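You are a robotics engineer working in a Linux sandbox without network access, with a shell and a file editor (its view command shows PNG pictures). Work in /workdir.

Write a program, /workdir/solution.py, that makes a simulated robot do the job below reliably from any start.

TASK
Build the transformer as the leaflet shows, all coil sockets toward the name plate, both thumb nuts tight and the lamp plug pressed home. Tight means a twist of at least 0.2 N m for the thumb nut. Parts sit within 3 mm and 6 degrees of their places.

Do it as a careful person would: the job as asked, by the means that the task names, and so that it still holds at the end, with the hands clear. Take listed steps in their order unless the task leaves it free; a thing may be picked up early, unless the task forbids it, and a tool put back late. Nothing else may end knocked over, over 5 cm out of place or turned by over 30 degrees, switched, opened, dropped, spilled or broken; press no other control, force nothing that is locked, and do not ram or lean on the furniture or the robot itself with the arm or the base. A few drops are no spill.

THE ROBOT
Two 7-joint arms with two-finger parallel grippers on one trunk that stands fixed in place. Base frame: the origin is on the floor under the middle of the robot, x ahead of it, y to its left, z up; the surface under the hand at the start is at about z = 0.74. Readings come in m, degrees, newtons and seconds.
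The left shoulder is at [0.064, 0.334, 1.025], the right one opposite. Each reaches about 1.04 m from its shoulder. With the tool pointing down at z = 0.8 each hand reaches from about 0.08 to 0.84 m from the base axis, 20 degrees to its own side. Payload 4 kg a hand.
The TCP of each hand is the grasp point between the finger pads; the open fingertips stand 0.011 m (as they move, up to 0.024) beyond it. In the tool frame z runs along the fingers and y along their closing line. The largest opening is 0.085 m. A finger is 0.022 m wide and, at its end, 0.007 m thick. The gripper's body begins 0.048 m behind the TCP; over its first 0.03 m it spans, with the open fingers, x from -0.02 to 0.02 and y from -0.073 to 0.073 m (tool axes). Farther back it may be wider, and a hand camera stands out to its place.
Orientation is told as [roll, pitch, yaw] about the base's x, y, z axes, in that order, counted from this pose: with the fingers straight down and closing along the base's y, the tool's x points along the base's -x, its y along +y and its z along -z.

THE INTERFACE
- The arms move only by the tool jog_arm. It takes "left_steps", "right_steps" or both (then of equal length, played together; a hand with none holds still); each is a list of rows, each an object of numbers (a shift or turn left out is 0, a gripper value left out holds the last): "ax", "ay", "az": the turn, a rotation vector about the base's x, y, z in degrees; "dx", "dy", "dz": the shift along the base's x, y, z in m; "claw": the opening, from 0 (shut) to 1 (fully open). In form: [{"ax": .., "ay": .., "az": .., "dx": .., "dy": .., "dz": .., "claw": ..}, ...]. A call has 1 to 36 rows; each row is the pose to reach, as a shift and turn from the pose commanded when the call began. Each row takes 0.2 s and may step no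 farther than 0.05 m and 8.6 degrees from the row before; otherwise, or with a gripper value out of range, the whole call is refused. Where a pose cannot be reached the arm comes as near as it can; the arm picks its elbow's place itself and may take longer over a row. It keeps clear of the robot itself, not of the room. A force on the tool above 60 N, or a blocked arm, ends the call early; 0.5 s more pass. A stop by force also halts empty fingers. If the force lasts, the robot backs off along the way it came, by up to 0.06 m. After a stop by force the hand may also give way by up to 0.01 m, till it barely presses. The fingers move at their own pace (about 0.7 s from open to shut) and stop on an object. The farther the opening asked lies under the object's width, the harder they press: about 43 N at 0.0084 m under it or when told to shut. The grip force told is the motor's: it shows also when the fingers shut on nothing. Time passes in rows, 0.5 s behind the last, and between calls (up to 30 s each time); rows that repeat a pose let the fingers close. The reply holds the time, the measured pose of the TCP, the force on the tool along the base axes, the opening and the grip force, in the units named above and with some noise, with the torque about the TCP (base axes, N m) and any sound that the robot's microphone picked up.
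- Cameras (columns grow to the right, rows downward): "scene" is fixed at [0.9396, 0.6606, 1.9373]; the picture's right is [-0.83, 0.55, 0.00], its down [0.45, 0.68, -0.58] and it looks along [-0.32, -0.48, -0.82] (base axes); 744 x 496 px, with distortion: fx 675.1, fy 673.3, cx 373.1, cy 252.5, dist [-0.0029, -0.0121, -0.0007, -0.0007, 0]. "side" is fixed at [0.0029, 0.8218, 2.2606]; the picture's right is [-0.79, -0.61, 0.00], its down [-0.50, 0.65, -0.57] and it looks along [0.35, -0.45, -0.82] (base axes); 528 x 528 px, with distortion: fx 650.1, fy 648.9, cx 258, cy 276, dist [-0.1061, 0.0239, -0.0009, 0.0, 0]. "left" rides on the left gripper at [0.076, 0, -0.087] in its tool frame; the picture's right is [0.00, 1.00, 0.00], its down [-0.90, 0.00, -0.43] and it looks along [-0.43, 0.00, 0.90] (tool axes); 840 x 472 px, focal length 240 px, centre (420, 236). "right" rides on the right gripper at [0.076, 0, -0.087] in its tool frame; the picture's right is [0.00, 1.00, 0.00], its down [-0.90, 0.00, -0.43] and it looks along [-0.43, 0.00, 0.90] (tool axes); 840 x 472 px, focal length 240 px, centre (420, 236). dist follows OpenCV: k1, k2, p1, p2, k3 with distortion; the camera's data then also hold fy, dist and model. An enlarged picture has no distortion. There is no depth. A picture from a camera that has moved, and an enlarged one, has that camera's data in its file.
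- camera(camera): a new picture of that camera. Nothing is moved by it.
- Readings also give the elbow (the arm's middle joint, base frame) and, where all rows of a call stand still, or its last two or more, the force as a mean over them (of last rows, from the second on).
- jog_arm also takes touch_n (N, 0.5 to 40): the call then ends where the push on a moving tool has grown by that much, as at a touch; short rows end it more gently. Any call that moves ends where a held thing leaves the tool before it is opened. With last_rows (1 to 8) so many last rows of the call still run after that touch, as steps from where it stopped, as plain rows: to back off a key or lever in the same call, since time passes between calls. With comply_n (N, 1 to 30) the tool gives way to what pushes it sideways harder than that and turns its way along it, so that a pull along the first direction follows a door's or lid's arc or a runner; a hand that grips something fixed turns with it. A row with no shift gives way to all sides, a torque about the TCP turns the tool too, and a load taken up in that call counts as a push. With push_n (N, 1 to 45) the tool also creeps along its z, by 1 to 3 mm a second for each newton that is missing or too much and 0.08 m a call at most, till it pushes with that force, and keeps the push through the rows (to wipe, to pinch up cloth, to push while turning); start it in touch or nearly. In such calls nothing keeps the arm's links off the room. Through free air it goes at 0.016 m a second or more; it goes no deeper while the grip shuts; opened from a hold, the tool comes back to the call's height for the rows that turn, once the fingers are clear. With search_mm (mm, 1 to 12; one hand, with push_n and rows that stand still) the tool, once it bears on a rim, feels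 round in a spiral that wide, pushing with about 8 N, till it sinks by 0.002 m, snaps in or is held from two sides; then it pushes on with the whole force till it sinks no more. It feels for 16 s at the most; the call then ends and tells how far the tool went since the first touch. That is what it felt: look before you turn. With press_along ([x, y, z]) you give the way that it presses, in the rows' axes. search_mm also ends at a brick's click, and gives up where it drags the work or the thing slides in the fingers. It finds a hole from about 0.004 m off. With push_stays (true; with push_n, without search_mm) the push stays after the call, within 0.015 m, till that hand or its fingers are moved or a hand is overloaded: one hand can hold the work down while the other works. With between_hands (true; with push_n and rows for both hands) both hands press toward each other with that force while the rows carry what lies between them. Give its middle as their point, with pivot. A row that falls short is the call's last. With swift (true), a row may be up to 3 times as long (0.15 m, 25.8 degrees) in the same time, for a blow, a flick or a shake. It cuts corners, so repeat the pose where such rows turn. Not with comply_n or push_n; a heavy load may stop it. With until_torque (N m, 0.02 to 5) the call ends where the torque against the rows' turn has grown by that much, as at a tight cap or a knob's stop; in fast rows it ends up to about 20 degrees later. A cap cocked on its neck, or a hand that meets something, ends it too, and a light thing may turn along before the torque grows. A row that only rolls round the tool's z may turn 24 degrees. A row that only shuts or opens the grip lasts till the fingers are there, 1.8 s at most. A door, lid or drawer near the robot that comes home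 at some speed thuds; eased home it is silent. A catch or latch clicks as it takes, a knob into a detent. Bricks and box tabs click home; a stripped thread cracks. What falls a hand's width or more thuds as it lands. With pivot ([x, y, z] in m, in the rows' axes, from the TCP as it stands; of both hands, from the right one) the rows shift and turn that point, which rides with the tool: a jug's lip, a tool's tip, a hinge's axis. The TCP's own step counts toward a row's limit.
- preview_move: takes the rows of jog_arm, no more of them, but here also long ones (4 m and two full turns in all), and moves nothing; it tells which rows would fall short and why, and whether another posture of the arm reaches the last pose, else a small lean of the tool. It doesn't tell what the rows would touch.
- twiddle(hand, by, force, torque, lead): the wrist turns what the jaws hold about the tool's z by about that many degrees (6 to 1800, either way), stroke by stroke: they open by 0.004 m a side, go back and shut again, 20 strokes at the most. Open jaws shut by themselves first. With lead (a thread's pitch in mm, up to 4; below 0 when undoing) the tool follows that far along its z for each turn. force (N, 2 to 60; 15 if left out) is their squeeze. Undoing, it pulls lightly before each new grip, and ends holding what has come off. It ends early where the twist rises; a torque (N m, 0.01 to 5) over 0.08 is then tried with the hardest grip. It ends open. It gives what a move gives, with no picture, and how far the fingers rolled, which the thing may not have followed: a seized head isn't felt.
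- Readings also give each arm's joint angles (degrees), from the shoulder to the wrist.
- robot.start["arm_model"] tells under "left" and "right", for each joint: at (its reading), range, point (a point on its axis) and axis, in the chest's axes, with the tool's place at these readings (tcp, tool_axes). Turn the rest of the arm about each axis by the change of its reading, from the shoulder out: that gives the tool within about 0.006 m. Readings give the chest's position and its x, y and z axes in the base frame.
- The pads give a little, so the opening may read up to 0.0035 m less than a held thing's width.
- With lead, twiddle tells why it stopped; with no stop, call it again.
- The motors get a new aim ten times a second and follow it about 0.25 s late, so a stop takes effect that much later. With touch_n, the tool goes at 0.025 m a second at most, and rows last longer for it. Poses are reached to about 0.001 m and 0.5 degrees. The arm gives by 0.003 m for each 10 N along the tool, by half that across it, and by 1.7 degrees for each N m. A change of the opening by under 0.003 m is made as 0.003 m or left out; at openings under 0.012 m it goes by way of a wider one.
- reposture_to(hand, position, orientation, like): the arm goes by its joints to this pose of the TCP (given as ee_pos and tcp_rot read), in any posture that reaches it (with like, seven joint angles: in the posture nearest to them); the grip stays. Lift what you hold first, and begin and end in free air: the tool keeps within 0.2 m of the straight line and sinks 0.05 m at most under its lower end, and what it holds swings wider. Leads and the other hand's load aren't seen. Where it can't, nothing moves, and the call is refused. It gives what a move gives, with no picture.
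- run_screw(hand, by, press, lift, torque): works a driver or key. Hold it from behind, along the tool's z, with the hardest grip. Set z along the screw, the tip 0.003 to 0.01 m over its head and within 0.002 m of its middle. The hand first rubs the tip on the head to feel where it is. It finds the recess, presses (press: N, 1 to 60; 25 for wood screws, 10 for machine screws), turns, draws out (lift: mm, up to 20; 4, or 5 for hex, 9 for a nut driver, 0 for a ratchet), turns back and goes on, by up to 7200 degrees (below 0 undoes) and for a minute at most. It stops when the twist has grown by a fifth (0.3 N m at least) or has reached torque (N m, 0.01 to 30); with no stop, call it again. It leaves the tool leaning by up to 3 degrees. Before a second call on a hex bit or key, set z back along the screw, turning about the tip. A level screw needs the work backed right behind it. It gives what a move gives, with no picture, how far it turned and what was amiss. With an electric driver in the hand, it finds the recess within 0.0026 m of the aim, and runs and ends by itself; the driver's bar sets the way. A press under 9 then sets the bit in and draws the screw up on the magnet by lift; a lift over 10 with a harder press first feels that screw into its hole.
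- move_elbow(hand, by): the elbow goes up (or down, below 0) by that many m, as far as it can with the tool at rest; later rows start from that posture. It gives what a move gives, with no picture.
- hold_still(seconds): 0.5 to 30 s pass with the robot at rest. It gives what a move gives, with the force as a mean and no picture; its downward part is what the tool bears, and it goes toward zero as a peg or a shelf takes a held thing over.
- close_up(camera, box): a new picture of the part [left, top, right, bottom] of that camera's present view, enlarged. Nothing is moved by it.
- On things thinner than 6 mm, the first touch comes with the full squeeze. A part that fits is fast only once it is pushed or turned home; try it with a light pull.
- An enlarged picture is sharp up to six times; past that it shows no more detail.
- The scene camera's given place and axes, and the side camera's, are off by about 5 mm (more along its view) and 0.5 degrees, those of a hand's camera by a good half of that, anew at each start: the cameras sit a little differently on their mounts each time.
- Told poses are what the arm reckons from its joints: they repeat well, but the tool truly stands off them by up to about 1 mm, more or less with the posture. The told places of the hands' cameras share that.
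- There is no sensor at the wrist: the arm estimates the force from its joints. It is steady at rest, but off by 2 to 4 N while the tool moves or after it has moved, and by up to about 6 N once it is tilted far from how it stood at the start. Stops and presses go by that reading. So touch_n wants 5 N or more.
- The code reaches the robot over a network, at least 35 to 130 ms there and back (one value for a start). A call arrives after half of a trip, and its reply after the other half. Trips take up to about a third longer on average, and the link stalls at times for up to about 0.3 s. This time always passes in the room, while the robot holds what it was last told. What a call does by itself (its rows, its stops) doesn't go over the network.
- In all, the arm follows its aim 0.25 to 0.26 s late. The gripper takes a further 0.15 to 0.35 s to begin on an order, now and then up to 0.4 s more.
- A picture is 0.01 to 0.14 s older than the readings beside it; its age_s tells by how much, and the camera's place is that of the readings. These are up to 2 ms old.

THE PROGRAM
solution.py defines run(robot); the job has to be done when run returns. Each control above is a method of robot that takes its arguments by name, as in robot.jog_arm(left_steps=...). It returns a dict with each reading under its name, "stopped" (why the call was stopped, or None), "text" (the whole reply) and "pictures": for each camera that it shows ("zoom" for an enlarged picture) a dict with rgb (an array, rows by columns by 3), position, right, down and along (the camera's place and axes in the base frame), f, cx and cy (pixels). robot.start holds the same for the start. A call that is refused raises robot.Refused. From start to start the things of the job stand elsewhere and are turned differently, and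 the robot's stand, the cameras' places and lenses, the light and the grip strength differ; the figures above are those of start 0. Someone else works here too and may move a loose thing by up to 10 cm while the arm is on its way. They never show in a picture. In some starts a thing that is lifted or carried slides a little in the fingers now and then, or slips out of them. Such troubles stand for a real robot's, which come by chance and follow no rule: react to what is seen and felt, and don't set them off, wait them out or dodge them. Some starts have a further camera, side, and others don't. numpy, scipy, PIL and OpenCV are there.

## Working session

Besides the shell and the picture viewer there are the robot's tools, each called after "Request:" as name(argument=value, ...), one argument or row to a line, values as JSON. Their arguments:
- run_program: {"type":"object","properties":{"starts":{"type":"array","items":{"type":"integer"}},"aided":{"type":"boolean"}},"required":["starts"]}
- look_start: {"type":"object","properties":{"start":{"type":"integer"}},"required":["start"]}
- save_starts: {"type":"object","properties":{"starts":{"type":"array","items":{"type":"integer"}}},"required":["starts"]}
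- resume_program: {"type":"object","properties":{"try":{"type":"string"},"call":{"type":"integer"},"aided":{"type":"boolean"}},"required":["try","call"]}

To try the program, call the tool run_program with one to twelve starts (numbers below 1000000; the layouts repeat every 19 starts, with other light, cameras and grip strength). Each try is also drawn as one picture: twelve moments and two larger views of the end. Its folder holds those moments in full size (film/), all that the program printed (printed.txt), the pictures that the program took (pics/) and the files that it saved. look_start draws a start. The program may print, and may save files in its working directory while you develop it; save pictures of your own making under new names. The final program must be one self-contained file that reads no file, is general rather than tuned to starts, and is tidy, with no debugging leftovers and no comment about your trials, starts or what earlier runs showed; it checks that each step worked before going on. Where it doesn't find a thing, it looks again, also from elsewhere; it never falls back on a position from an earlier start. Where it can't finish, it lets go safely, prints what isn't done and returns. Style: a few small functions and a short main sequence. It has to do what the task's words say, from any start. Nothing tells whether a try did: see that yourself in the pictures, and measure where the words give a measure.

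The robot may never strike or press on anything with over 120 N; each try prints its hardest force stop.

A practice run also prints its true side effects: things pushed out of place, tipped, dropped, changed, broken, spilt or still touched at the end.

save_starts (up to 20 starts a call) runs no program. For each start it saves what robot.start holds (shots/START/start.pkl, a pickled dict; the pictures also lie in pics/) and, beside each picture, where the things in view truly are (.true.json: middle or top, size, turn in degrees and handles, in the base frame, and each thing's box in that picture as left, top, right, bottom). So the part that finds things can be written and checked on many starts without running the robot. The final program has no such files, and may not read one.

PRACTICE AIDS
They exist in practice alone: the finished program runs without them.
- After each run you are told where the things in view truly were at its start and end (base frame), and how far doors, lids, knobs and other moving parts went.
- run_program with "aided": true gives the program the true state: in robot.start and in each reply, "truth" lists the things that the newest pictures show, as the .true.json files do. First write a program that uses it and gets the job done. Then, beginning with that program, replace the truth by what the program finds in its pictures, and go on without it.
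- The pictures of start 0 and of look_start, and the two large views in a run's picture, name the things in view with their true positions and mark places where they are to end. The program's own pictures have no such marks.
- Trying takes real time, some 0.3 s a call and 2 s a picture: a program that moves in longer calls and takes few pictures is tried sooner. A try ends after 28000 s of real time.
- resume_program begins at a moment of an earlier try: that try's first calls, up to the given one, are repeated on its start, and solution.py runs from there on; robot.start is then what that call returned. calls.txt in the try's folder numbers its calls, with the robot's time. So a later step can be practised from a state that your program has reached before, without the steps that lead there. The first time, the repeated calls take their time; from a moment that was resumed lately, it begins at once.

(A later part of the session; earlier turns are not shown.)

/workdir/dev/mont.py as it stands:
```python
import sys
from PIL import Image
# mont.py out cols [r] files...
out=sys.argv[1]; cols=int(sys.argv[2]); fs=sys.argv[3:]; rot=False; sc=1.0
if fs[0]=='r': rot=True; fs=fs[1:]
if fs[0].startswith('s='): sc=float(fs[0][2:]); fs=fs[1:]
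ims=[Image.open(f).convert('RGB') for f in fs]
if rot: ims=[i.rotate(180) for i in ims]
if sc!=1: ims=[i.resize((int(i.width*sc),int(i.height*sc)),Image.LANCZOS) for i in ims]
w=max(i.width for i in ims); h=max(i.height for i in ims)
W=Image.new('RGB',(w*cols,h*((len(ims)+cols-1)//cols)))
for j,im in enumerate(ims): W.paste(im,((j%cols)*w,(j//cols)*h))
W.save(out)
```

```bash
cd /workdir && sed -n '/== yoke/,/sit right/p' runs/015_start1/log.txt | grep -v "^  #.* jog" | cut -c1-200 | head -50; echo; sed -n '/== green/,/>> green/p' runs/015_start2/log.txt | cut -c1-260;  sed -n '/== yoke/,/>> yoke/p' runs/015_start2/log.txt | cut -c1-200; ls runs/015_start1/*YOKE*
```

```text
== yoke
checkpoint 97
   plan yoke at [570.6 215.  738.6] [ 0.   0.  22.5]: left w20 [570.6 215.  766.9] [  0.   -0.  112.5] -> [635.8  41.1 852. ] [ 0.18 -0.05 90.04] 0.0s
  #101 look left f=610
     fit YOKE q=0.01 x=[-2.15  0.08  0.    0.    0.   -1.38] n=186 0.0s
     fit YOKE q=0.01 x=[ 1.27 -0.4   0.   -0.    0.   -1.55] n=232 0.1s
     fit YOKE q=0.01 x=[-2.15  0.08  0.    0.    0.   -1.38] n=186 0.0s
     fit YOKE q=0.01 x=[ 1.27 -0.4   0.   -0.    0.   -1.55] n=232 0.1s
>> yoke: the yoke isn't where it was
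  #105 look left f=240
  #107 look left f=240
  #110 look right f=240
  #112 look right f=240
   found {'left nu': [730, 415], 'yoke': [477, 187], 'right n': [771, 71], 'clamp b': [417, 49], 'lamp pl': [658, -99]}
== yoke
checkpoint 112
   plan yoke at [476.9 186.6 739.7] [ 0.   0.  22.5]: left w20 [476.9 186.6 768. ] [  0.   -0.  112.5] -> [635.8  41.1 852. ] [ 0.18 -0.05 90.04] 0.0s
  #115 look left f=612
     fit YOKE q=0.80 x=[-0.75  0.64 -0.6   0.   -0.    1.44] n=187 0.0s
     fit YOKE q=0.02 x=[ 0.83 -1.31 -0.    0.    0.    2.05] n=232 0.1s
     fit YOKE q=0.80 x=[-0.75  0.64 -0.6   0.   -0.    1.44] n=187 0.0s
     fit YOKE q=0.02 x=[ 0.83 -1.31 -0.    0.    0.    2.05] n=232 0.1s
   plan yoke at [476.1 187.2 739.1] [-0.   -0.   23.94]: left w20 [476.1 187.2 767.4] [ -0.    -0.   113.94] -> [635.8  41.1 852. ] [ 0.18 -0.05 90.04] 0.0s
  #119 look left f=556
     fit YOKE q=0.72 x=[-0.02  0.03  0.18  0.04 -0.38  0.14] n=182 0.0s
  #122 look left f=507
     fit YOKE q=0.76 x=[ 0.01 -0.01 -0.05  0.02  0.22 -0.05] n=185 0.0s
     fit BASE+CORE+RED+GREEN+YELLOW q=0.70 x=[-0.41 -0.02  0.48 -0.22  0.14 -0.19] n=462 0.2s
  #128 look left f=709
     fit YOKE q=0.85 x=[ 1.52 -1.11 -3.9  -0.86  0.08 -0.73] n=203 0.0s
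     fit BASE+CORE+RED+GREEN+YELLOW q=0.69 x=[-0.54  0.15  0.25 -0.06 -0.03 -0.12] n=1019 0.2s
   in seat [ 2.1 -1.5 -4.1] [-0.8   0.1  -0.62]
checkpoint 128
>> yoke: the yoke doesn't sit right
== yoke
checkpoint 141
  #144 look right f=759
     fit YOKE q=0.84 x=[ 1.37 -0.37 -2.15 -1.69 -0.15 -1.28] n=204 0.1s
     fit BASE+CORE+RED+GREEN+YELLOW q=0.68 x=[ 0.24 -0.14  0.55 -0.17 -0.1  -0.09] n=1216 0.2s
   in seat [ 1.3 -0.8 -2.7] [-1.52 -0.06 -1.2 ]
checkpoint 144
>> yoke: the yoke doesn't sit right
== yoke
checkpoint 156
  #159 look left f=709
     fit YOKE q=0.85 x=[ 1.78 -0.86 -3.77 -0.68  0.1  -0.64] n=203 0.1s
     fit BASE+CORE+RED+GREEN+YELLOW q=0.68 x=[-0.22  0.42  0.27 -0.04 -0.03 -0.09] n=1024 0.2s
   in seat [ 2.  -1.5 -4. ] [-0.64  0.13 -0.55]
checkpoint 159
>> gave up: the yoke doesn't sit right

== green coil
checkpoint 58
   plan green coil at [363.9 -95.9 739.5] [  0.    0.  -22.5]: left w55 [360.6 -94.5 763.7] [ 0.  -0.  67.5] -> [ 580.3 -145.2  794.8] [ 0.08  0.07 90.04] 0.0s
  #59 t143.9 l jog_13  -> [362.1 -94.6 834.2] [ 0.2 -0.2 67.3] F[-0.5  0.4 -0.2] M[ 0.14 -0.14 -0.05] g85.1/0.1 q[41, 44, -24, 87, 20, 54, 42] 
  #60 look left f=938
     fit GREEN q=0.66 x=[ 2.42 -0.14 -0.78 -0.02  0.01  5.29] n=333 0.1s
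     fit GREEN q=0.54 x=[ 0.35  4.15  0.54  0.06 -0.03  5.29] n=258 0.1s
     fit GREEN q=0.79 x=[ 2.42 -0.12 -0.78  0.    0.03  5.32] n=333 0.1s
     fit GREEN q=0.66 x=[ 0.2   3.77  0.45 -0.02  0.02  5.3 ] n=306 0.1s
   plan green coil at [359.7 -93.6 738.7] [  0.01  -0.03 162.82]: left w55 [363.1 -94.6 762.9] [ 0.   -0.   72.82] -> [ 580.3 -145.2  794.8] [ -0.11  -0.07 -89.96] 0.0s
  #61 t146.6 l jog_7  -> [362.3 -94.6 798. ] [-0.1 -0.  72.9] F[-0.4  0.4  0.5] M[ 0.19 -0.18  0.03] g73.3/0.1 q[42, 47, -21, 89, 20, 48, 36] 
  #62 t150.0 l jog_14 {'touch_n': 10} -> [363.3 -94.8 762.4] [ 0.  -0.  72.9] F[-1.  -0.1  1.1] M[ 0.17 -0.3   0.  ] g73.3/0.0 q[43, 50, -20, 90, 22, 44, 36] 
  #63 t151.9 l jog_4  -> [363.3 -94.9 762.7] [-0.1 -0.  72.9] F[-1.1  0.6  2.5] M[ 0.17 -0.34  0.03] g54.8/47.5 q[43, 50, -20, 90, 22, 44, 36] 
  #64 look left f=822
     fit GREEN q=0.76 x=[-0.61  0.25 -0.53 -0.26 -0.26 -0.29] n=293 0.1s
  #65 t153.8 l jog_6  -> [363.5 -94.4 787.8] [-0.1 -0.  72.9] F[-0.4  0.7 -2.2] M[ 0.02 -0.14  0.03] g54.8/47.6 q[42, 48, -21, 89, 21, 47, 36] 
  #66 t158.8 l jog_22  -> [ 499.9 -126.2  907.8] [  -0.1   -0.  -163.4] F[-1.7  0.1 -0.1] M[ 0.03 -0.33 -0.02] g54.8/47.5 q[48, 51, 6, 52, -5, 77, -60] 
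  #67 t162.4 l jog_15  -> [ 579.9 -144.9  875.9] [ -0.4   0.3 -90.3] F[0.3 0.3 0.3] M[ 0.1  -0.03 -0.14] g54.8/47.6 q[45, 69, 18, 19, -16, 93, -129] 
  #68 look left f=540
     fit GREEN q=0.78 x=[-0.08 -0.11  0.25 -0.14 -0.26  0.16] n=303 0.1s
     fit BASE+CORE+RED q=0.55 x=[ 0.07 -0.08  0.58  0.12  0.06  0.05] n=528 0.1s
  #69 t164.4 l jog_6  -> [ 580.5 -144.8  853.7] [ -0.4   0.3 -90.3] F[-0.4  0.4 -0.3] M[ 0.02 -0.12 -0.06] g54.8/47.7 q[45, 69, 18, 23, -16, 89, -128] 
  #70 t169.0 l jog_20 {'touch_n': 18} -> [ 581.1 -144.9  794.8] [ -0.5   0.6 -89.8] F[-1.4  1.9  3.4] M[-0.14 -0.14  0.04] g54.8/47.6 q[46, 72, 17, 28, -16, 82, -128] 
  #71 t171.1 l jog_4  -> [ 581.1 -145.   794.8] [ -0.6   0.7 -89.8] F[-0.1 -0.2  0.9] M[ 0.03 -0.1   0.05] g64.0/0.0 q[46, 72, 17, 28, -16, 82, -128] 
  #72 t173.5 l jog_9  -> [ 580.6 -145.   843.2] [ -0.6   0.7 -89.8] F[-1.2 -0.1 -0.1] M[ 0.19 -0.23 -0.15] g64.0/0.1 q[45, 70, 18, 23, -16, 89, -129] 
  #73 t178.4 l jog_22  -> [ 628.  -168.8  868.6] [ -2.1   9.  131.9] F[ 1.   0.4 -0.5] M[ 0.2 -0.3  0. ] g85.1/0.1 q[42, 69, 2, 21, -1, 81, 7] stops so far: 1 stopped in row 22 (left hand): the arm was blocked (hand on something outside); the commanded pose is
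>> green coil: the left hand didn't get through: stopped in row 22 (left hand): the arm was blocked (hand on something outside); the commanded pose is now the measured one
== green coil
checkpoint 84
  #85 t208.1 r jog_22  -> [ 590.7 -147.   866.9] [ -0.2   1.5 -29.2] F[-0.6 -0.4  0.4] M[-0.18 -0.29  0.02] g85.1/0.0 q[-10, 63, -70, 73, 56, 81, 96] stops so far: 1 
  #86 t209.9 r jog_6  -> [ 582.7 -145.3  854.4] [ -0.5  -0.1 -14.9] F[-5.  -1.1  6.5] M[-0.37 -0.17 -0.31] g85.1/0.6 q[-11, 64, -71, 77, 60, 80, 106] stops so far: 1 
  #87 look right f=756
     fit GREEN q=0.86 x=[ 0.88  0.22 -0.37 -0.11 -1.63  0.11] n=237 0.1s
     fit GREEN q=0.86 x=[ 0.84  0.22 -5.31 -0.07 -1.66  0.13] n=241 0.1s
     fit GREEN q=0.51 x=[-1.66  0.1   0.16 -0.07 -0.38  0.04] n=269 0.1s
     fit GREEN q=0.51 x=[ 1.67  0.08  3.63  0.22 -0.41  0.01] n=255 0.1s
     fit GREEN q=0.60 x=[ 1.12  0.12  0.51  0.66 -0.69  0.07] n=335 0.1s
     fit GREEN q=0.56 x=[-0.18  0.08 -0.2   0.69 -1.17  0.09] n=344 0.1s
     fit GREEN q=0.57 x=[-0.36  0.07 -4.66  0.66 -1.2   0.11] n=349 0.1s
     fit GREEN q=0.46 x=[-4.41 -0.1  -1.89  0.34  2.38  0.06] n=284 0.1s
     fit GREEN q=0.48 x=[ 2.07 -0.11  0.85  0.65 -0.75  0.08] n=320 0.1s
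     fit GREEN q=0.48 x=[ 0.75 -0.17  0.02  0.62  1.48  0.12] n=309 0.1s
     fit GREEN q=0.49 x=[-1.16 -0.24  0.45  0.66  0.55  0.1 ] n=295 0.1s
     fit BASE+CORE+RED q=0.61 x=[ 0.27  0.32  0.55  0.04 -0.05 -0.04] n=796 0.1s
   in seat [ 1.  -0.1 -0.8] [-0.15 -1.57  0.16]
checkpoint 87
built green coil [  1.  -35.1  31.2] [-0.15 -1.57  0.16]
== yellow coil
checkpoint 87
   plan yellow coil at [ 552.7 -367.9  738.7] [  0.    0.  112.5]: right w76 [ 558.1 -380.9  757.1] [ 0.   0.  22.5] -> [ 570.4 -145.1  814. ] [ -0.17  -0.05 -89.91] 0.0s
  #88 t215.8 r jog_22  -> [ 573.1 -258.1  837.9] [   0.2    0.2 -169.1] F[ 0.2 -0.4  1.6] M[ 0.17  0.03 -0.07] g85.1/0.0 q[-16, 48, -43, 87, 37, 59, -26] stops so far: 1 
  #89 t220.8 r jog_22  -> [ 560.5 -375.4  824.3] [ 0.3  0.3 29.4] F[-0.2 -0.5  0. ] M[-0.06  0.05  0.15] g85.1/0.2 q[-6, 40, -2, 92, 1, 48, -146] stops so far: 1 
  #90 t222.3 r jog_5  -> [ 559.6 -380.7  824. ] [ 0.3  0.4 22.4] F[-0.2 -1.6 -1.2] M[-0.04 -0.02  0.06] g85.1/0.0 q[-6, 40, 0, 92, 0, 48, -151] stops so far: 1 
  #91 look right f=915
     fit YELLOW q=0.86 x=[-0.52  1.93  0.66  0.   -0.07  3.77] n=415 0.1s
     fit YELLOW q=0.20 x=[ 6.23  6.37  0.12 -0.    0.01  3.64] n=362 0.1s
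     fit YELLOW q=0.56 x=[-0.44  1.93  0.51  0.04 -0.1   3.73] n=415 0.1s
     fit YELLOW q=0.23 x=[ 5.72  6.19  0.18  0.01 -0.01  3.54] n=320 0.1s
   plan yellow coil at [ 551.3 -366.4  739.3] [ -0.06   0.02 116.27]: right w76 [ 557.5 -378.9  757.8] [ 0.   -0.   26.27] -> [ 570.4 -145.2  814. ] [ -0.15   0.01 -89.91] 0.0s
  #92 t224.7 r jog_7  -> [ 558.2 -379.   792.8] [ 0.4 -0.  26. ] F[-0.7 -0.3 -0.9] M[-0.07 -0.28  0.02] g85.1/0.1 q[-6, 43, 0, 94, 0, 43, -148] stops so far: 1 
  #93 t228.1 r jog_14 {'touch_n': 10} -> [ 557.1 -379.   757.3] [ 0.1 -0.  26.3] F[-1.1 -0.4  0.8] M[-0.1  -0.21 -0.01] g85.1/0.1 q[-6, 47, 0, 95, 0, 38, -148] stops so far: 1 
  #94 t229.8 r jog_4  -> [ 557.4 -378.7  757.9] [-0.3 -0.1 26.7] F[-0.1 -0.8  2.1] M[-0.04 -0.07 -0.01] g75.9/49.0 q[-5, 46, 0, 96, 0, 38, -148] stops so far: 1 
  #95 look right f=821
     fit YELLOW q=0.85 x=[-0.62  0.04 -0.07 -0.14 -0.15  0.5 ] n=371 0.1s
  #96 t231.7 r jog_6  -> [ 557.2 -378.6  782.3] [-0.2 -0.1 26.7] F[ 0.4 -0.1 -2.5] M[-0.15  0.05 -0.06] g75.9/49.0 q[-5, 44, 1, 95, 0, 41, -147] stops so far: 1 
  #97 t236.7 r jog_22  -> [ 564.8 -258.6  902.1] [ -0.1   0.1 152.1] F[-0.2  1.   0.1] M[-0.3  -0.19  0.01] g75.9/48.4 q[-11, 39, -33, 85, 23, 62, -54] stops so far: 1 
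  #98 t241.5 r jog_21  -> [ 570.6 -144.7  872.1] [ -0.3   0.1 -89.3] F[-1.3 -0.5 -0.4] M[-0.05 -0.23  0.11] g75.9/49.1 q[-8, 54, -58, 79, 46, 72, 38] stops so far: 1 
  #99 look right f=550
     fit YELLOW q=0.93 x=[-0.01 -0.01  0.12  0.03 -0.09 -0.08] n=373 0.1s
     fit BASE+CORE+RED+GREEN q=0.63 x=[ 0.14 -0.32  0.29  0.06 -0.    0.06] n=565 0.1s
  #100 t243.5 r jog_6  -> [ 570.4 -145.2  848.4] [ -0.3   0.1 -89.4] F[-1.2 -0.5 -1.4] M[ 0.   -0.32  0.22] g75.9/48.5 q[-8, 56, -57, 80, 48, 69, 37] stops so far: 1 
  #101 t246.9 r jog_14 {'touch_n': 18} -> [ 570.4 -144.7  814.4] [ -0.3   0.4 -89.7] F[-0.4 -1.2  3.5] M[0.   0.01 0.07] g75.9/48.8 q[-8, 58, -55, 82, 49, 65, 35] stops so far: 1 
  #102 t248.6 r jog_4  -> [ 570.7 -144.8  812.1] [ -0.3   0.4 -89.7] F[-0.9 -0.2  0.6] M[-0.06 -0.3   0.2 ] g85.1/0.0 q[-8, 58, -54, 82, 49, 65, 35] stops so far: 1 
  #103 t251.0 r jog_9  -> [ 570.8 -144.8  862. ] [ -0.3   0.4 -89.7] F[-0.2 -1.6  0.2] M[-0.1  -0.12 -0.15] g85.1/0.1 q[-8, 55, -58, 79, 47, 71, 37] stops so far: 1 
  #104 t254.5 r jog_15  -> [ 582.8 -144.9  875.3] [  0.    0.3 -14.8] F[-3.9  1.3 -0.3] M[-0.2  -0.19 -0.21] g85.1/0.1 q[-11, 62, -72, 76, 58, 81, 108] stops so far: 1 
  #105 look right f=704
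     fit YELLOW q=0.95 x=[ 0.31  0.09 -0.07 -0.12 -0.06 -0.08] n=334 0.1s
     fit YELLOW q=0.95 x=[ 0.28  0.1  -5.05 -0.1  -0.05 -0.08] n=334 0.1s
     fit YELLOW q=0.49 x=[-0.6  -0.05 -3.32 -0.35 -0.93 -0.22] n=328 0.1s
     fit YELLOW q=0.43 x=[-1.84 -0.2   0.62 -0.29 -1.22 -0.22] n=329 0.1s
     fit YELLOW q=0.43 x=[-2.34 -0.25 -0.79 -0.29 -1.37 -0.2 ] n=323 0.1s
     fit YELLOW q=0.46 x=[-3.06 -0.33 -0.59 -0.23 -1.66 -0.21] n=342 0.1s
     fit BASE+CORE+RED+GREEN q=0.60 x=[ 0.19  0.27  0.2   0.03 -0.12  0.01] n=923 0.2s
   in seat [ 0.2 -0.2 -0.2] [-0.13  0.08 -0.09]
checkpoint 105
built yellow coil [  0.2 -35.2  55.8] [-0.13  0.08 -0.09]
== yoke
checkpoint 105
   plan yoke at [ 716.4 -171.4  738.7] [  0.   0. 135.]: right w20 [ 716.4 -171.4  767. ] [ 0.  0. 45.] -> [ 584.4 -110.1  851.8] [ -0.17  -0.05 -89.91] 0.0s
  #106 t260.2 r jog_22  -> [ 653.2 -158.5  856. ] [  -0.3    0.2 -168.9] F[-2.1 -1.   0.3] M[ 0.01 -0.38  0.03] g85.1/0.1 q[0, 57, -40, 61, 34, 72, -24] stops so far: 1 
  #107 t265.2 r jog_22  -> [ 717.5 -171.5  837. ] [-0.1  0.1 44.9] F[-2.9  0.4 -0.7] M[-0.23 -0.51  0.08] g85.1/0.1 q[10, 63, -10, 42, 10, 76, -153] stops so far: 1 
  #108 t266.1 r jog_2  -> [ 717.4 -171.4  836.9] [-0.1  0.1 44.9] F[-2.9  0.6 -0.5] M[-0.26 -0.51  0.08] g85.1/0.0 q[10, 63, -10, 42, 10, 76, -153] stops so far: 1 
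  #109 look right f=641
     fit YOKE q=0.90 x=[ 0.19 -0.87  0.29 -0.02  0.01 -0.38] n=187 0.1s
     fit YOKE q=0.03 x=[-1.24 -0.02  0.    0.   -0.    2.69] n=232 0.1s
     fit YOKE q=0.90 x=[ 0.19 -0.87  0.29 -0.02  0.01 -0.38] n=187 0.1s
     fit YOKE q=0.03 x=[-1.24 -0.02  0.    0.   -0.    2.69] n=232 0.1s
   plan yoke at [ 716.6 -172.3  739. ] [  0.02   0.01 134.62]: right w20 [ 716.6 -172.3  767.3] [ 0.   -0.   44.62] -> [ 584.4 -110.1  851.8] [ -0.16  -0.08 -89.91] 0.0s
  #110 t269.2 r jog_7  -> [ 716.6 -172.6  802.1] [-0.1  0.1 44.9] F[-0.5 -0.5 -0.8] M[-0.05  0.    0.02] g38.1/0.0 q[10, 64, -10, 44, 10, 72, -153] stops so far: 1 
  #111 t272.6 r jog_14 {'touch_n': 10} -> [ 717.3 -172.2  767.5] [ 0.3 -0.2 44.5] F[ 0.  -1.6 -0.7] M[ 0.22 -0.15  0.07] g38.1/0.0 q[10, 67, -10, 46, 9, 68, -153] stops so far: 1 
  #112 t274.3 r jog_4  -> [ 717.3 -172.2  767.5] [ 0.3 -0.2 44.5] F[-0.1 -1.5 -0.6] M[ 0.21 -0.16  0.08] g9.6/0.0 q[10, 67, -10, 46, 9, 68, -153] stops so far: 1 
>> yoke: the fingers didn't close on the yoke
  #113 t275.9 r jog_4  -> [ 717.3 -172.2  767.6] [ 0.3 -0.2 44.5] F[-0.2 -1.5 -0.6] M[ 0.23 -0.17  0.07] g18.9/0.0 q[10, 67, -10, 46, 9, 68, -153] stops so far: 1 
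  #114 t278.2 r jog_9  -> [ 716.7 -172.5  817.5] [ 0.3 -0.2 44.5] F[-0.9 -1.6 -0.8] M[ 0.03 -0.4  -0.08] g18.9/0.1 q[10, 64, -11, 43, 10, 74, -153] stops so far: 1 
  #115 t283.2 r jog_22  -> [ 459.9 -169.9 1039.9] [   0.     0.  -179.8] F[ 1.  -1.4 -0.8] M[0.06 0.11 0.03] g85.1/0.1 q[-12, 25, -51, 85, 20, 79, -40] stops so far: 1 
  #116 t284.4 r jog_3  -> [ 460.  -169.9 1039.7] [   0.    -0.1 -179.9] F[ 1.  -1.5 -0.9] M[0.08 0.1  0.03] g85.1/0.0 q[-12, 25, -51, 85, 20, 79, -40] stops so far: 1 
  #117 look right f=240
  #118 t287.4 r jog_12  -> [ 660.3 -170.  1039.3] [ -0.3  15.2 179.9] F[ 0.  -0.4  0.6] M[-0.13 -0.2   0.03] g85.1/0.0 q[-4, 40, -44, 62, 35, 74, -36] stops so far: 1 
  #119 look right f=240
  #120 t292.5 r jog_22  -> [ 299.9 -499.3 1050.1] [   0.2    0.1 -179.9] F[-1.1 -0.8  1.1] M[ 0.09  0.02 -0.12] g85.1/0.0 q[-78, 0, -42, 106, 0, 74, 36] stops so far: 1 
  #121 t296.6 l jog_18  -> [ 460.2  170.6 1038.9] [  -0.2    0.1 -179.8] F[-1.   0.3 -0.5] M[ 0.11 -0.28 -0.05] g85.1/0.0 q[27, 17, 7, 87, -2, 76, -20] stops so far: 1 
  #122 look left f=240
  #123 t299.7 l jog_12  -> [ 659.7  170.  1039. ] [   0.1   14.8 -179.9] F[-1.4  1.  -0.9] M[ 0.05 -0.31 -0.02] g85.1/0.0 q[21, 34, 8, 63, -1, 69, -14] stops so far: 1 
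  #124 look left f=240
   found {'left nu': [542, 174], 'yoke': [734, -90], 'right n': [526, -288], 'clamp b': [482, 68], 'lamp pl': [366, -246]}
== yoke
checkpoint 124
   plan yoke at [734.2 -89.9 739.5] [  0.   0. 135.]: right w20 [734.2 -89.9 767.8] [   0.    0. -135.] -> [ 584.4 -110.1  851.8] [ -0.17  -0.05 -89.91] 0.0s
  #125 t305.9 l jog_22  -> [ 300.2  499.7 1050.1] [ -0.1  -0.  179.6] F[-0.5 -0.8 -0.4] M[ 0.29 -0.05 -0.08] g85.1/0.2 q[-11, -2, 24, 108, 1, 74, 35] stops so far: 1 
  #126 t310.9 r jog_22  -> [729.5 -92.6 857.8] [  -0.3   -0.2 -135.2] F[-0.5 -1.5  0.4] M[ 0.04 -0.15  0.03] g85.1/0.1 q[15, 74, -42, 16, 40, 94, 19] stops so far: 1 
  #127 t312.3 r jog_4  -> [733.6 -90.4 837.6] [  -0.2   -0.1 -135.2] F[-0.2 -0.7 -0.2] M[0.05 0.09 0.  ] g85.1/0.0 q[15, 76, -41, 16, 40, 92, 19] stops so far: 1 
  #128 look right f=641
     fit YOKE q=0.86 x=[ 0.62  0.46 -0.08  0.05 -0.07  0.08] n=186 0.0s
< truncated lines 175-178 >
...  plan yoke at [734.8 -89.5 739.4] [ -0.08   0.02 135.08]: right w20 [734.8 -89.5 767.8] [   0.     -0.   -134.92] -> [ 584.4 -110.1  851.8] [ -0.19  -0.13 -89.91] 0.0s
  #129 t314.6 r jog_7  -> [734.1 -89.2 802.9] [   0.3   -0.2 -135.1] F[-0.1 -1.2 -0.4] M[ 0.06 -0.01  0.  ] g38.1/0.0 q[14, 77, -40, 21, 40, 87, 17] stops so far: 1 
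  #130 t317.9 r jog_14 {'touch_n': 10} -> [735.6 -89.9 767.9] [  -0.2   -0.1 -134.6] F[-0.4 -1.9  0.9] M[ 0.11 -0.13  0.09] g38.1/0.0 q[14, 79, -40, 22, 39, 84, 18] stops so far: 1 
  #131 t319.7 r jog_4  -> [735.5 -90.  768. ] [  -0.2   -0.1 -134.6] F[-2.  -1.   1.2] M[ 0.28 -0.47  0.06] g20.0/48.6 q[14, 79, -40, 22, 39, 84, 18] stops so far: 1 
  #132 look right f=600
     fit YOKE q=0.72 x=[-0.38  0.    0.14 -0.06  0.04  0.25] n=184 0.0s
  #133 t321.6 r jog_6  -> [735.4 -89.7 792.6] [  -0.2   -0.1 -134.6] F[-1.3  0.  -3.3] M[ 0.09 -0.28 -0.02] g20.0/48.8 q[14, 78, -40, 21, 39, 86, 18] stops so far: 1 
  #134 t324.8 r jog_13  -> [ 584.2 -110.3  882.1] [ -0.2   0.2 -89.9] F[ 0.1 -1.3 -2.7] M[0.1  0.15 0.14] g20.0/48.9 q[-2, 55, -55, 72, 44, 74, 39] stops so far: 1 
  #135 look right f=549
     fit YOKE q=0.75 x=[-0.33 -0.08  0.7   0.1  -0.66 -0.02] n=175 0.0s
     fit BASE+CORE+RED+GREEN+YELLOW q=0.65 x=[-0.16 -0.26  0.12 -0.   -0.03  0.01] n=563 0.2s
  #136 t326.8 r jog_6  -> [ 584.3 -109.2  859. ] [ -0.2   0.2 -89.4] F[ 0.7 -0.6 -1.8] M[ 0.04  0.07 -0.01] g20.0/48.9 q[-2, 56, -54, 74, 45, 72, 38] stops so far: 1 
  #137 t328.8 r jog_7 {'touch_n': 18} -> [ 584.8 -110.   852.6] [ -0.1   0.5 -89.9] F[-1.6  0.9  0.7] M[-0.45 -0.3  -0.11] g20.0/48.8 q[-2, 57, -53, 74, 45, 70, 38] stops so far: 1 
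  #138 t330.5 r jog_4  -> [ 584.7 -110.1  851.7] [ -0.1   0.5 -89.9] F[-1.9  0.5 -0.3] M[-0.37 -0.39 -0.08] g29.2/0.1 q[-2, 57, -53, 74, 45, 70, 38] stops so far: 1 
  #139 t332.9 r jog_9  -> [ 584.  -109.8  900.9] [ -0.1   0.5 -89.9] F[ 0.7 -0.3 -0.9] M[-0.04  0.01  0.04] g29.2/0.0 q[-2, 53, -55, 71, 42, 76, 40] stops so far: 1 
  #140 t336.4 r jog_15  -> [ 584.6 -110.1  899.2] [  0.    0.3 -14.8] F[-0.5 -1.6  0. ] M[ 0.17 -0.14  0.13] g85.1/0.1 q[-5, 60, -69, 70, 54, 83, 109] stops so far: 1 
  #141 look right f=748
     fit YOKE q=0.84 x=[ 2.63 -1.6  -3.61 -0.19 -0.26 -0.11] n=204 0.0s
     fit BASE+CORE+RED+GREEN+YELLOW q=0.66 x=[ 0.35 -0.16  0.43 -0.03 -0.15 -0.03] n=1209 0.2s
   in seat [ 2.5 -1.5 -4. ] [-0.16 -0.1  -0.08]
checkpoint 141
>> yoke: the yoke doesn't sit right
  #142 t338.2 r jog_4  -> [ 584.6 -110.1  899.3] [  0.    0.3 -14.8] F[-0.5 -1.6  0.1] M[ 0.18 -0.14  0.12] g85.1/0.0 q[-5, 60, -69, 70, 54, 83, 109] stops so far: 1 
  #143 t340.5 r jog_9  -> [ 584.3 -110.3  948.9] [  0.    0.3 -14.8] F[-1.5 -0.8 -1.1] M[ 0.13 -0.31 -0.09] g85.1/0.1 q[-5, 57, -71, 65, 52, 89, 111] stops so far: 1 
  #144 t345.5 r jog_22  -> [ 470.9  -64.  1031.4] [   0.1    0.1 -165.6] F[ 0.6 -1.7 -1.9] M[ 0.07  0.05 -0.02] g85.1/0.0 q[9, 31, -42, 75, 20, 81, -35] stops so far: 1 
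  #145 t347.2 r jog_6  -> [ 460.7  -59.4 1039.8] [   0.     0.  -179.8] F[-1.4 -1.8 -0.9] M[ 0.33 -0.22 -0.03] g85.1/0.1 q[10, 30, -40, 75, 19, 82, -49] stops so far: 1 
  #146 look right f=240
  #147 t350.3 r jog_12  -> [ 659.8  -60.4 1039.3] [  0.   14.8 179.9] F[-0.9 -2.9  0.5] M[ 0.13 -0.04  0.15] g85.1/0.0 q[14, 44, -33, 50, 32, 80, -40] stops so far: 1 
  #148 look right f=240
  #149 t355.3 r jog_22  -> [ 299.8 -499.8 1049.9] [ -0.2   0.2 180. ] F[ 0.7 -1.3  0.5] M[ 0.06 -0.09  0.06] g85.1/0.1 q[-56, -1, -20, 106, -1, 74, 36] stops so far: 1 
  #150 t356.3 r jog_2  -> [ 299.7 -499.8 1049.9] [ -0.2   0.2 180. ] F[ 0.8 -1.4  0.5] M[ 0.07 -0.09  0.06] g85.1/0.1 q[-56, -1, -20, 107, 0, 74, 36] stops so far: 1 
  #151 t361.0 l jog_21  -> [ 459.9   59.9 1038.9] [   0.1    0.1 -179.8] F[-0.8  1.2  0.2] M[-0.07 -0.22 -0.07] g85.1/0.1 q[29, 25, -7, 76, 3, 79, -37] stops so far: 1 
  #152 look left f=240
  #153 t364.1 l jog_12  -> [ 660.3   60.3 1038.6] [  0.   14.8 180. ] F[-2.1  0.7 -1.3] M[-0.03 -0.47  0.07] g85.1/0.0 q[26, 41, -3, 51, 9, 76, -29] stops so far: 1 
  #154 look left f=240
   found {'left nu': [543, 174], 'right n': [526, -289], 'clamp b': [481, 69], 'lamp pl': [366, -249]}
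== yoke
checkpoint 154
  #155 t370.4 l jog_22  -> [590.  -95.7 909.6] [-0.   1.5 29.2] F[ 0.   1.1 -0.7] M[-0.03 -0.2  -0.02] g85.1/0.0 q[32, 64, -29, 29, 25, 91, 105] stops so far: 1 
  #156 t372.1 l jog_6  -> [ 583.8 -110.3  897.5] [ 0.1  0.3 15.1] F[-1.   0.2 -0.3] M[ 0.14 -0.27 -0.14] g85.1/0.0 q[33, 65, -30, 30, 27, 89, 117] stops so far: 1 
  #157 look left f=729
     fit YOKE q=0.84 x=[ 2.58  2.12 -3.13 -1.01 -0.2  -0.39] n=205 0.1s
     fit BASE+CORE+RED+GREEN+YELLOW q=0.63 x=[ 0.05  0.39  0.91 -0.    0.02 -0.08] n=1045 0.2s
   in seat [ 2.5  1.6 -4. ] [-1.01 -0.22 -0.3 ]
checkpoint 157
>> yoke: the yoke doesn't sit right
  #158 t373.8 l jog_4  -> [ 583.8 -110.3  897.5] [ 0.1  0.3 15.1] F[-1.   0.  -0.3] M[ 0.16 -0.27 -0.14] g85.1/0.2 q[33, 65, -30, 30, 27, 89, 117] stops so far: 1 
  #159 t376.2 l jog_9  -> [ 583.6 -109.9  947.2] [ 0.1  0.3 15.1] F[-1.3  0.6 -0.8] M[ 0.09 -0.28 -0.09] g85.1/0.0 q[36, 64, -30, 20, 27, 98, 120] stops so far: 1 
  #160 t381.2 l jog_22  -> [ 465.9  262.1 1034.9] [ -0.1  -0.1 172.5] F[0.  0.6 0.5] M[ 0.03 -0.17 -0.19] g85.1/0.0 q[9, 15, -1, 91, 0, 74, -2] stops so far: 1 
  #161 t382.8 l jog_5  -> [ 459.9  279.4 1038.3] [ -0.2  -0.2 179.9] F[-1.2 -0.6 -0.5] M[ 0.12 -0.45 -0.12] g85.1/0.0 q[8, 14, 1, 92, 0, 74, -7] stops so far: 1 
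  #162 look left f=240
  #163 t385.8 l jog_12  -> [ 660.2  280.4 1038.9] [  0.   14.9 180. ] F[-1.8 -0.2 -1.3] M[ 0.12 -0.32 -0.05] g85.1/0.1 q[6, 30, 2, 69, 0, 66, -5] stops so far: 1 
  #164 look left f=240
  #165 t390.5 l jog_20  -> [ 300.1  500.  1050.1] [  0.    0.1 179.9] F[-0.4  0.6 -0.3] M[-0.09 -0.27 -0.04] g85.1/0.0 q[-21, -2, 14, 107, 0, 74, 35] stops so far: 1 
  #166 t394.0 r jog_15  -> [ 460.3 -280.2 1040. ] [  0.1  -0.  179.8] F[-2.5 -2.1 -1.1] M[ 0.19 -0.48  0.13] g85.1/0.1 q[-23, 18, -40, 90, 12, 76, -19] stops so far: 1 
  #167 look right f=240
  #168 t397.1 r jog_12  -> [ 660.1 -280.1 1038.7] [  -0.2   15.1 -179.9] F[-2.6 -0.4 -1.3] M[-0.16 -0.43 -0.17] g85.1/0.0 q[-13, 34, -35, 68, 24, 69, -20] stops so far: 1 
  #169 look right f=240
   found {'left nu': [542, 175], 'right n': [526, -289], 'clamp b': [481, 64], 'lamp pl': [366, -244]}
== yoke
checkpoint 169
  #170 t403.1 r jog_22  -> [ 591.  -124.8  911.1] [ -0.    1.3 -29.3] F[-0.4 -0.9 -0.2] M[ 0.   -0.08  0.05] g85.1/0.1 q[-6, 57, -64, 68, 48, 82, 100] stops so far: 1 
  #171 t404.8 r jog_6  -> [ 584.4 -110.   899.7] [  0.1   0.  -14.9] F[-1.  -1.1 -0.9] M[-0.17 -0.15  0.01] g85.1/0.1 q[-5, 58, -66, 71, 52, 81, 109] stops so far: 1 
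  #172 look right f=751
     fit YOKE q=0.85 x=[ 2.75 -1.42 -3.59 -0.09 -0.24 -0.05] n=203 0.0s
     fit BASE+CORE+RED+GREEN+YELLOW q=0.65 x=[ 0.5   0.05  0.39 -0.01 -0.17 -0.  ] n=1195 0.2s
   in seat [ 2.5 -1.5 -4. ] [-0.08 -0.07 -0.04]
checkpoint 172
>> gave up: the yoke doesn't sit right
  #173 t406.6 r jog_4  -> [ 584.4 -110.1  899.6] [  0.1   0.  -14.9] F[-1.  -1.  -0.8] M[-0.18 -0.15  0.01] g85.1/0.1 q[-5, 58, -66, 71, 52, 81, 109] stops so far: 1 
  #174 t408.9 r jog_9  -> [ 584.1 -110.3  949.6] [  0.1   0.  -14.9] F[-0.4  0.   0. ] M[-0.12 -0.15 -0.22] g85.1/0.0 q[-4, 55, -67, 66, 49, 87, 112] stops so far: 1 
  #175 t414.0 r jog_22  -> [ 324.7 -465.6 1041. ] [   0.2   -0.  -165.8] F[-3.2 -0.8 -1. ] M[-0.06 -0.53  0.07] g85.1/0.1 q[-77, 1, -50, 107, 1, 72, 41] stops so far: 1 
  #176 t415.8 r jog_6  -> [ 300.2 -499.2 1049.8] [   0.2    0.  -180. ] F[-0.8 -0.9  0. ] M[-0.1  -0.09 -0.16] g85.1/0.2 q[-81, 0, -45, 106, 0, 74, 36] stops so far: 1 
== yoke
checkpoint 105
   plan yoke at [ 716.4 -171.4  738.7] [  0.   0. 135.]: right w20 [ 716.4 -171.4  767. ] [ 0.  0. 45.] -> [ 584.4 -110.1  851.8] [ -0.17  -0.05 -89.91] 0.0s
  #106 t260.2 r jog_22  -> [ 653.2 -158.5  856. ] [  -0.3    0.2 -168.9] F[-2.1 -1.   0.3] M[ 0.01 -0.38  0.03] g85.1/0.1 q[0, 57, -40, 61, 34, 72, -24] stops so far: 1 
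  #107 t265.2 r jog_22  -> [ 717.5 -171.5  837. ] [-0.1  0.1 44.9] F[-2.9  0.4 -0.7] M[-0.23 -0.51  0.08] g85.1/0.1 q[10, 63, -10, 42, 10, 76, -153] stops so far: 1 
  #108 t266.1 r jog_2  -> [ 717.4 -171.4  836.9] [-0.1  0.1 44.9] F[-2.9  0.6 -0.5] M[-0.26 -0.51  0.08] g85.1/0.0 q[10, 63, -10, 42, 10, 76, -153] stops so far: 1 
  #109 look right f=641
     fit YOKE q=0.90 x=[ 0.19 -0.87  0.29 -0.02  0.01 -0.38] n=187 0.1s
     fit YOKE q=0.03 x=[-1.24 -0.02  0.    0.   -0.    2.69] n=232 0.1s
     fit YOKE q=0.90 x=[ 0.19 -0.87  0.29 -0.02  0.01 -0.38] n=187 0.1s
     fit YOKE q=0.03 x=[-1.24 -0.02  0.    0.   -0.    2.69] n=232 0.1s
   plan yoke at [ 716.6 -172.3  739. ] [  0.02   0.01 134.62]: right w20 [ 716.6 -172.3  767.3] [ 0.   -0.   44.62] -> [ 584.4 -110.1  851.8] [ -0.16  -0.08 -89.91] 0.0s
  #110 t269.2 r jog_7  -> [ 716.6 -172.6  802.1] [-0.1  0.1 44.9] F[-0.5 -0.5 -0.8] M[-0.05  0.    0.02] g38.1/0.0 q[10, 64, -10, 44, 10, 72, -153] stops so far: 1 
  #111 t272.6 r jog_14 {'touch_n': 10} -> [ 717.3 -172.2  767.5] [ 0.3 -0.2 44.5] F[ 0.  -1.6 -0.7] M[ 0.22 -0.15  0.07] g38.1/0.0 q[10, 67, -10, 46, 9, 68, -153] stops so far: 1 
  #112 t274.3 r jog_4  -> [ 717.3 -172.2  767.5] [ 0.3 -0.2 44.5] F[-0.1 -1.5 -0.6] M[ 0.21 -0.16  0.08] g9.6/0.0 q[10, 67, -10, 46, 9, 68, -153] stops so far: 1 
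>> yoke: the fingers didn't close on the yoke
== yoke
checkpoint 124
   plan yoke at [734.2 -89.9 739.5] [  0.   0. 135.]: right w20 [734.2 -89.9 767.8] [   0.    0. -135.] -> [ 584.4 -110.1  851.8] [ -0.17  -0.05 -89.91] 0.0s
  #125 t305.9 l jog_22  -> [ 300.2  499.7 1050.1] [ -0.1  -0.  179.6] F[-0.5 -0.8 -0.4] M[ 0.29 -0.05 -0.08] g85.1/0.2 q[-11, -2, 24, 108, 1, 74, 35] stops so far: 1 
  #126 t310.9 r jog_22  -> [729.5 -92.6 857.8] [  -0.3   -0.2 -135.2] F[-0.5 -1.5  0.4] M[ 0.04 -0.15  0.03] g85.1/0.1 q[15, 74, -42, 16, 40, 94, 19] stops so far: 1 
  #127 t312.3 r jog_4  -> [733.6 -90.4 837.6] [  -0.2   -0.1 -135.2] F[-0.2 -0.7 -0.2] M[0.05 0.09 0.  ] g85.1/0.0 q[15, 76, -41, 16, 40, 92, 19] stops so far: 1 
  #128 look right f=641
     fit YOKE q=0.86 x=[ 0.62  0.46 -0.08  0.05 -0.07  0.08] n=186 0.0s
     fit YOKE q=0.03 x=[-1.41  3.14  0.02  0.   -0.    0.08] n=232 0.1s
     fit YOKE q=0.86 x=[ 0.62  0.46 -0.08  0.05 -0.07  0.08] n=186 0.0s
     fit YOKE q=0.03 x=[-1.41  3.14  0.02  0.   -0.    0.08] n=232 0.1s
   plan yoke at [734.8 -89.5 739.4] [ -0.08   0.02 135.08]: right w20 [734.8 -89.5 767.8] [   0.     -0.   -134.92] -> [ 584.4 -110.1  851.8] [ -0.19  -0.13 -89.91] 0.0s
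  #129 t314.6 r jog_7  -> [734.1 -89.2 802.9] [   0.3   -0.2 -135.1] F[-0.1 -1.2 -0.4] M[ 0.06 -0.01  0.  ] g38.1/0.0 q[14, 77, -40, 21, 40, 87, 17] stops so far: 1 
  #130 t317.9 r jog_14 {'touch_n': 10} -> [735.6 -89.9 767.9] [  -0.2   -0.1 -134.6] F[-0.4 -1.9  0.9] M[ 0.11 -0.13  0.09] g38.1/0.0 q[14, 79, -40, 22, 39, 84, 18] stops so far: 1 
  #131 t319.7 r jog_4  -> [735.5 -90.  768. ] [  -0.2   -0.1 -134.6] F[-2.  -1.   1.2] M[ 0.28 -0.47  0.06] g20.0/48.6 q[14, 79, -40, 22, 39, 84, 18] stops so far: 1 
  #132 look right f=600
     fit YOKE q=0.72 x=[-0.38  0.    0.14 -0.06  0.04  0.25] n=184 0.0s
  #133 t321.6 r jog_6  -> [735.4 -89.7 792.6] [  -0.2   -0.1 -134.6] F[-1.3  0.  -3.3] M[ 0.09 -0.28 -0.02] g20.0/48.8 q[14, 78, -40, 21, 39, 86, 18] stops so far: 1 
  #134 t324.8 r jog_13  -> [ 584.2 -110.3  882.1] [ -0.2   0.2 -89.9] F[ 0.1 -1.3 -2.7] M[0.1  0.15 0.14] g20.0/48.9 q[-2, 55, -55, 72, 44, 74, 39] stops so far: 1 
  #135 look right f=549
     fit YOKE q=0.75 x=[-0.33 -0.08  0.7   0.1  -0.66 -0.02] n=175 0.0s
     fit BASE+CORE+RED+GREEN+YELLOW q=0.65 x=[-0.16 -0.26  0.12 -0.   -0.03  0.01] n=563 0.2s
  #136 t326.8 r jog_6  -> [ 584.3 -109.2  859. ] [ -0.2   0.2 -89.4] F[ 0.7 -0.6 -1.8] M[ 0.04  0.07 -0.01] g20.0/48.9 q[-2, 56, -54, 74, 45, 72, 38] stops so far: 1 
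  #137 t328.8 r jog_7 {'touch_n': 18} -> [ 584.8 -110.   852.6] [ -0.1   0.5 -89.9] F[-1.6  0.9  0.7] M[-0.45 -0.3  -0.11] g20.0/48.8 q[-2, 57, -53, 74, 45, 70, 38] stops so far: 1 
  #138 t330.5 r jog_4  -> [ 584.7 -110.1  851.7] [ -0.1   0.5 -89.9] F[-1.9  0.5 -0.3] M[-0.37 -0.39 -0.08] g29.2/0.1 q[-2, 57, -53, 74, 45, 70, 38] stops so far: 1 
  #139 t332.9 r jog_9  -> [ 584.  -109.8  900.9] [ -0.1   0.5 -89.9] F[ 0.7 -0.3 -0.9] M[-0.04  0.01  0.04] g29.2/0.0 q[-2, 53, -55, 71, 42, 76, 40] stops so far: 1 
  #140 t336.4 r jog_15  -> [ 584.6 -110.1  899.2] [  0.    0.3 -14.8] F[-0.5 -1.6  0. ] M[ 0.17 -0.14  0.13] g85.1/0.1 q[-5, 60, -69, 70, 54, 83, 109] stops so far: 1 
  #141 look right f=748
     fit YOKE q=0.84 x=[ 2.63 -1.6  -3.61 -0.19 -0.26 -0.11] n=204 0.0s
     fit BASE+CORE+RED+GREEN+YELLOW q=0.66 x=[ 0.35 -0.16  0.43 -0.03 -0.15 -0.03] n=1209 0.2s
   in seat [ 2.5 -1.5 -4. ] [-0.16 -0.1  -0.08]
checkpoint 141
>> yoke: the yoke doesn't sit right
== yoke
checkpoint 154
  #155 t370.4 l jog_22  -> [590.  -95.7 909.6] [-0.   1.5 29.2] F[ 0.   1.1 -0.7] M[-0.03 -0.2  -0.02] g85.1/0.0 q[32, 64, -29, 29, 25, 91, 105] stops so far: 1 
  #156 t372.1 l jog_6  -> [ 583.8 -110.3  897.5] [ 0.1  0.3 15.1] F[-1.   0.2 -0.3] M[ 0.14 -0.27 -0.14] g85.1/0.0 q[33, 65, -30, 30, 27, 89, 117] stops so far: 1 
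  #157 look left f=729
     fit YOKE q=0.84 x=[ 2.58  2.12 -3.13 -1.01 -0.2  -0.39] n=205 0.1s
     fit BASE+CORE+RED+GREEN+YELLOW q=0.63 x=[ 0.05  0.39  0.91 -0.    0.02 -0.08] n=1045 0.2s
   in seat [ 2.5  1.6 -4. ] [-1.01 -0.22 -0.3 ]
checkpoint 157
>> yoke: the yoke doesn't sit right
== yoke
checkpoint 169
  #170 t403.1 r jog_22  -> [ 591.  -124.8  911.1] [ -0.    1.3 -29.3] F[-0.4 -0.9 -0.2] M[ 0.   -0.08  0.05] g85.1/0.1 q[-6, 57, -64, 68, 48, 82, 100] stops so far: 1 
  #171 t404.8 r jog_6  -> [ 584.4 -110.   899.7] [  0.1   0.  -14.9] F[-1.  -1.1 -0.9] M[-0.17 -0.15  0.01] g85.1/0.1 q[-5, 58, -66, 71, 52, 81, 109] stops so far: 1 
  #172 look right f=751
     fit YOKE q=0.85 x=[ 2.75 -1.42 -3.59 -0.09 -0.24 -0.05] n=203 0.0s
     fit BASE+CORE+RED+GREEN+YELLOW q=0.65 x=[ 0.5   0.05  0.39 -0.01 -0.17 -0.  ] n=1195 0.2s
   in seat [ 2.5 -1.5 -4. ] [-0.08 -0.07 -0.04]
checkpoint 172
>> gave up: the yoke doesn't sit right
  #173 t406.6 r jog_4  -> [ 584.4 -110.1  899.6] [  0.1   0.  -14.9] F[-1.  -1.  -0.8] M[-0.18 -0.15  0.01] g85.1/0.1 q[-5, 58, -66, 71, 52, 81, 109] stops so far: 1 
  #174 t408.9 r jog_9  -> [ 584.1 -110.3  949.6] [  0.1   0.  -14.9] F[-0.4  0.   0. ] M[-0.12 -0.15 -0.22] g85.1/0.0 q[-4, 55, -67, 66, 49, 87, 112] stops so far: 1 
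  #175 t414.0 r jog_22  -> [ 324.7 -465.6 1041. ] [   0.2   -0.  -165.8] F[-3.2 -0.8 -1. ] M[-0.06 -0.53  0.07] g85.1/0.1 q[-77, 1, -50, 107, 1, 72, 41] stops so far: 1 
  #176 t415.8 r jog_6  -> [ 300.2 -499.2 1049.8] [   0.2    0.  -180. ] F[-0.8 -0.9  0. ] M[-0.1  -0.09 -0.16] g85.1/0.2 q[-81, 0, -45, 106, 0, 74, 36] stops so far: 1 
runs/015_start1/f101_YOKE.jpg
runs/015_start1/f115_YOKE.jpg
runs/015_start1/f119_YOKE.jpg
runs/015_start1/f122_YOKE.jpg
runs/015_start1/f128_YOKE.jpg
runs/015_start1/f144_YOKE.jpg
runs/015_start1/f159_YOKE.jpg
```

View /workdir/runs/015_start2/film.png

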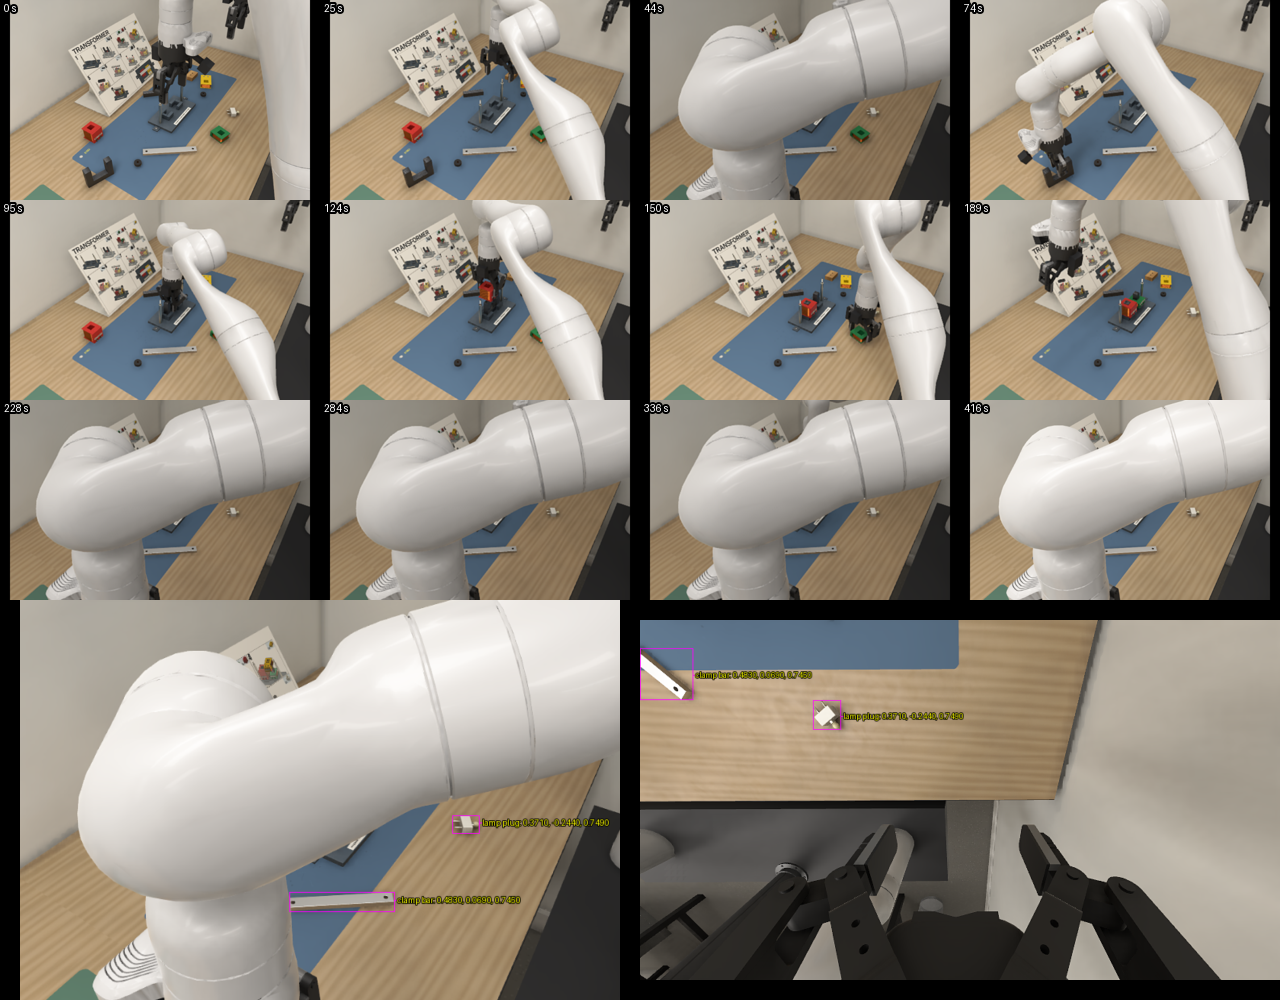

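```bash
cd /workdir && python3 dev/mont.py /tmp/m.png 2 runs/015_start1/f128_YOKE.jpg runs/015_start1/v128.png runs/015_start2/f141_YOKE.jpg runs/015_start2/f109_YOKE.jpg
```

```text
(no output)
```

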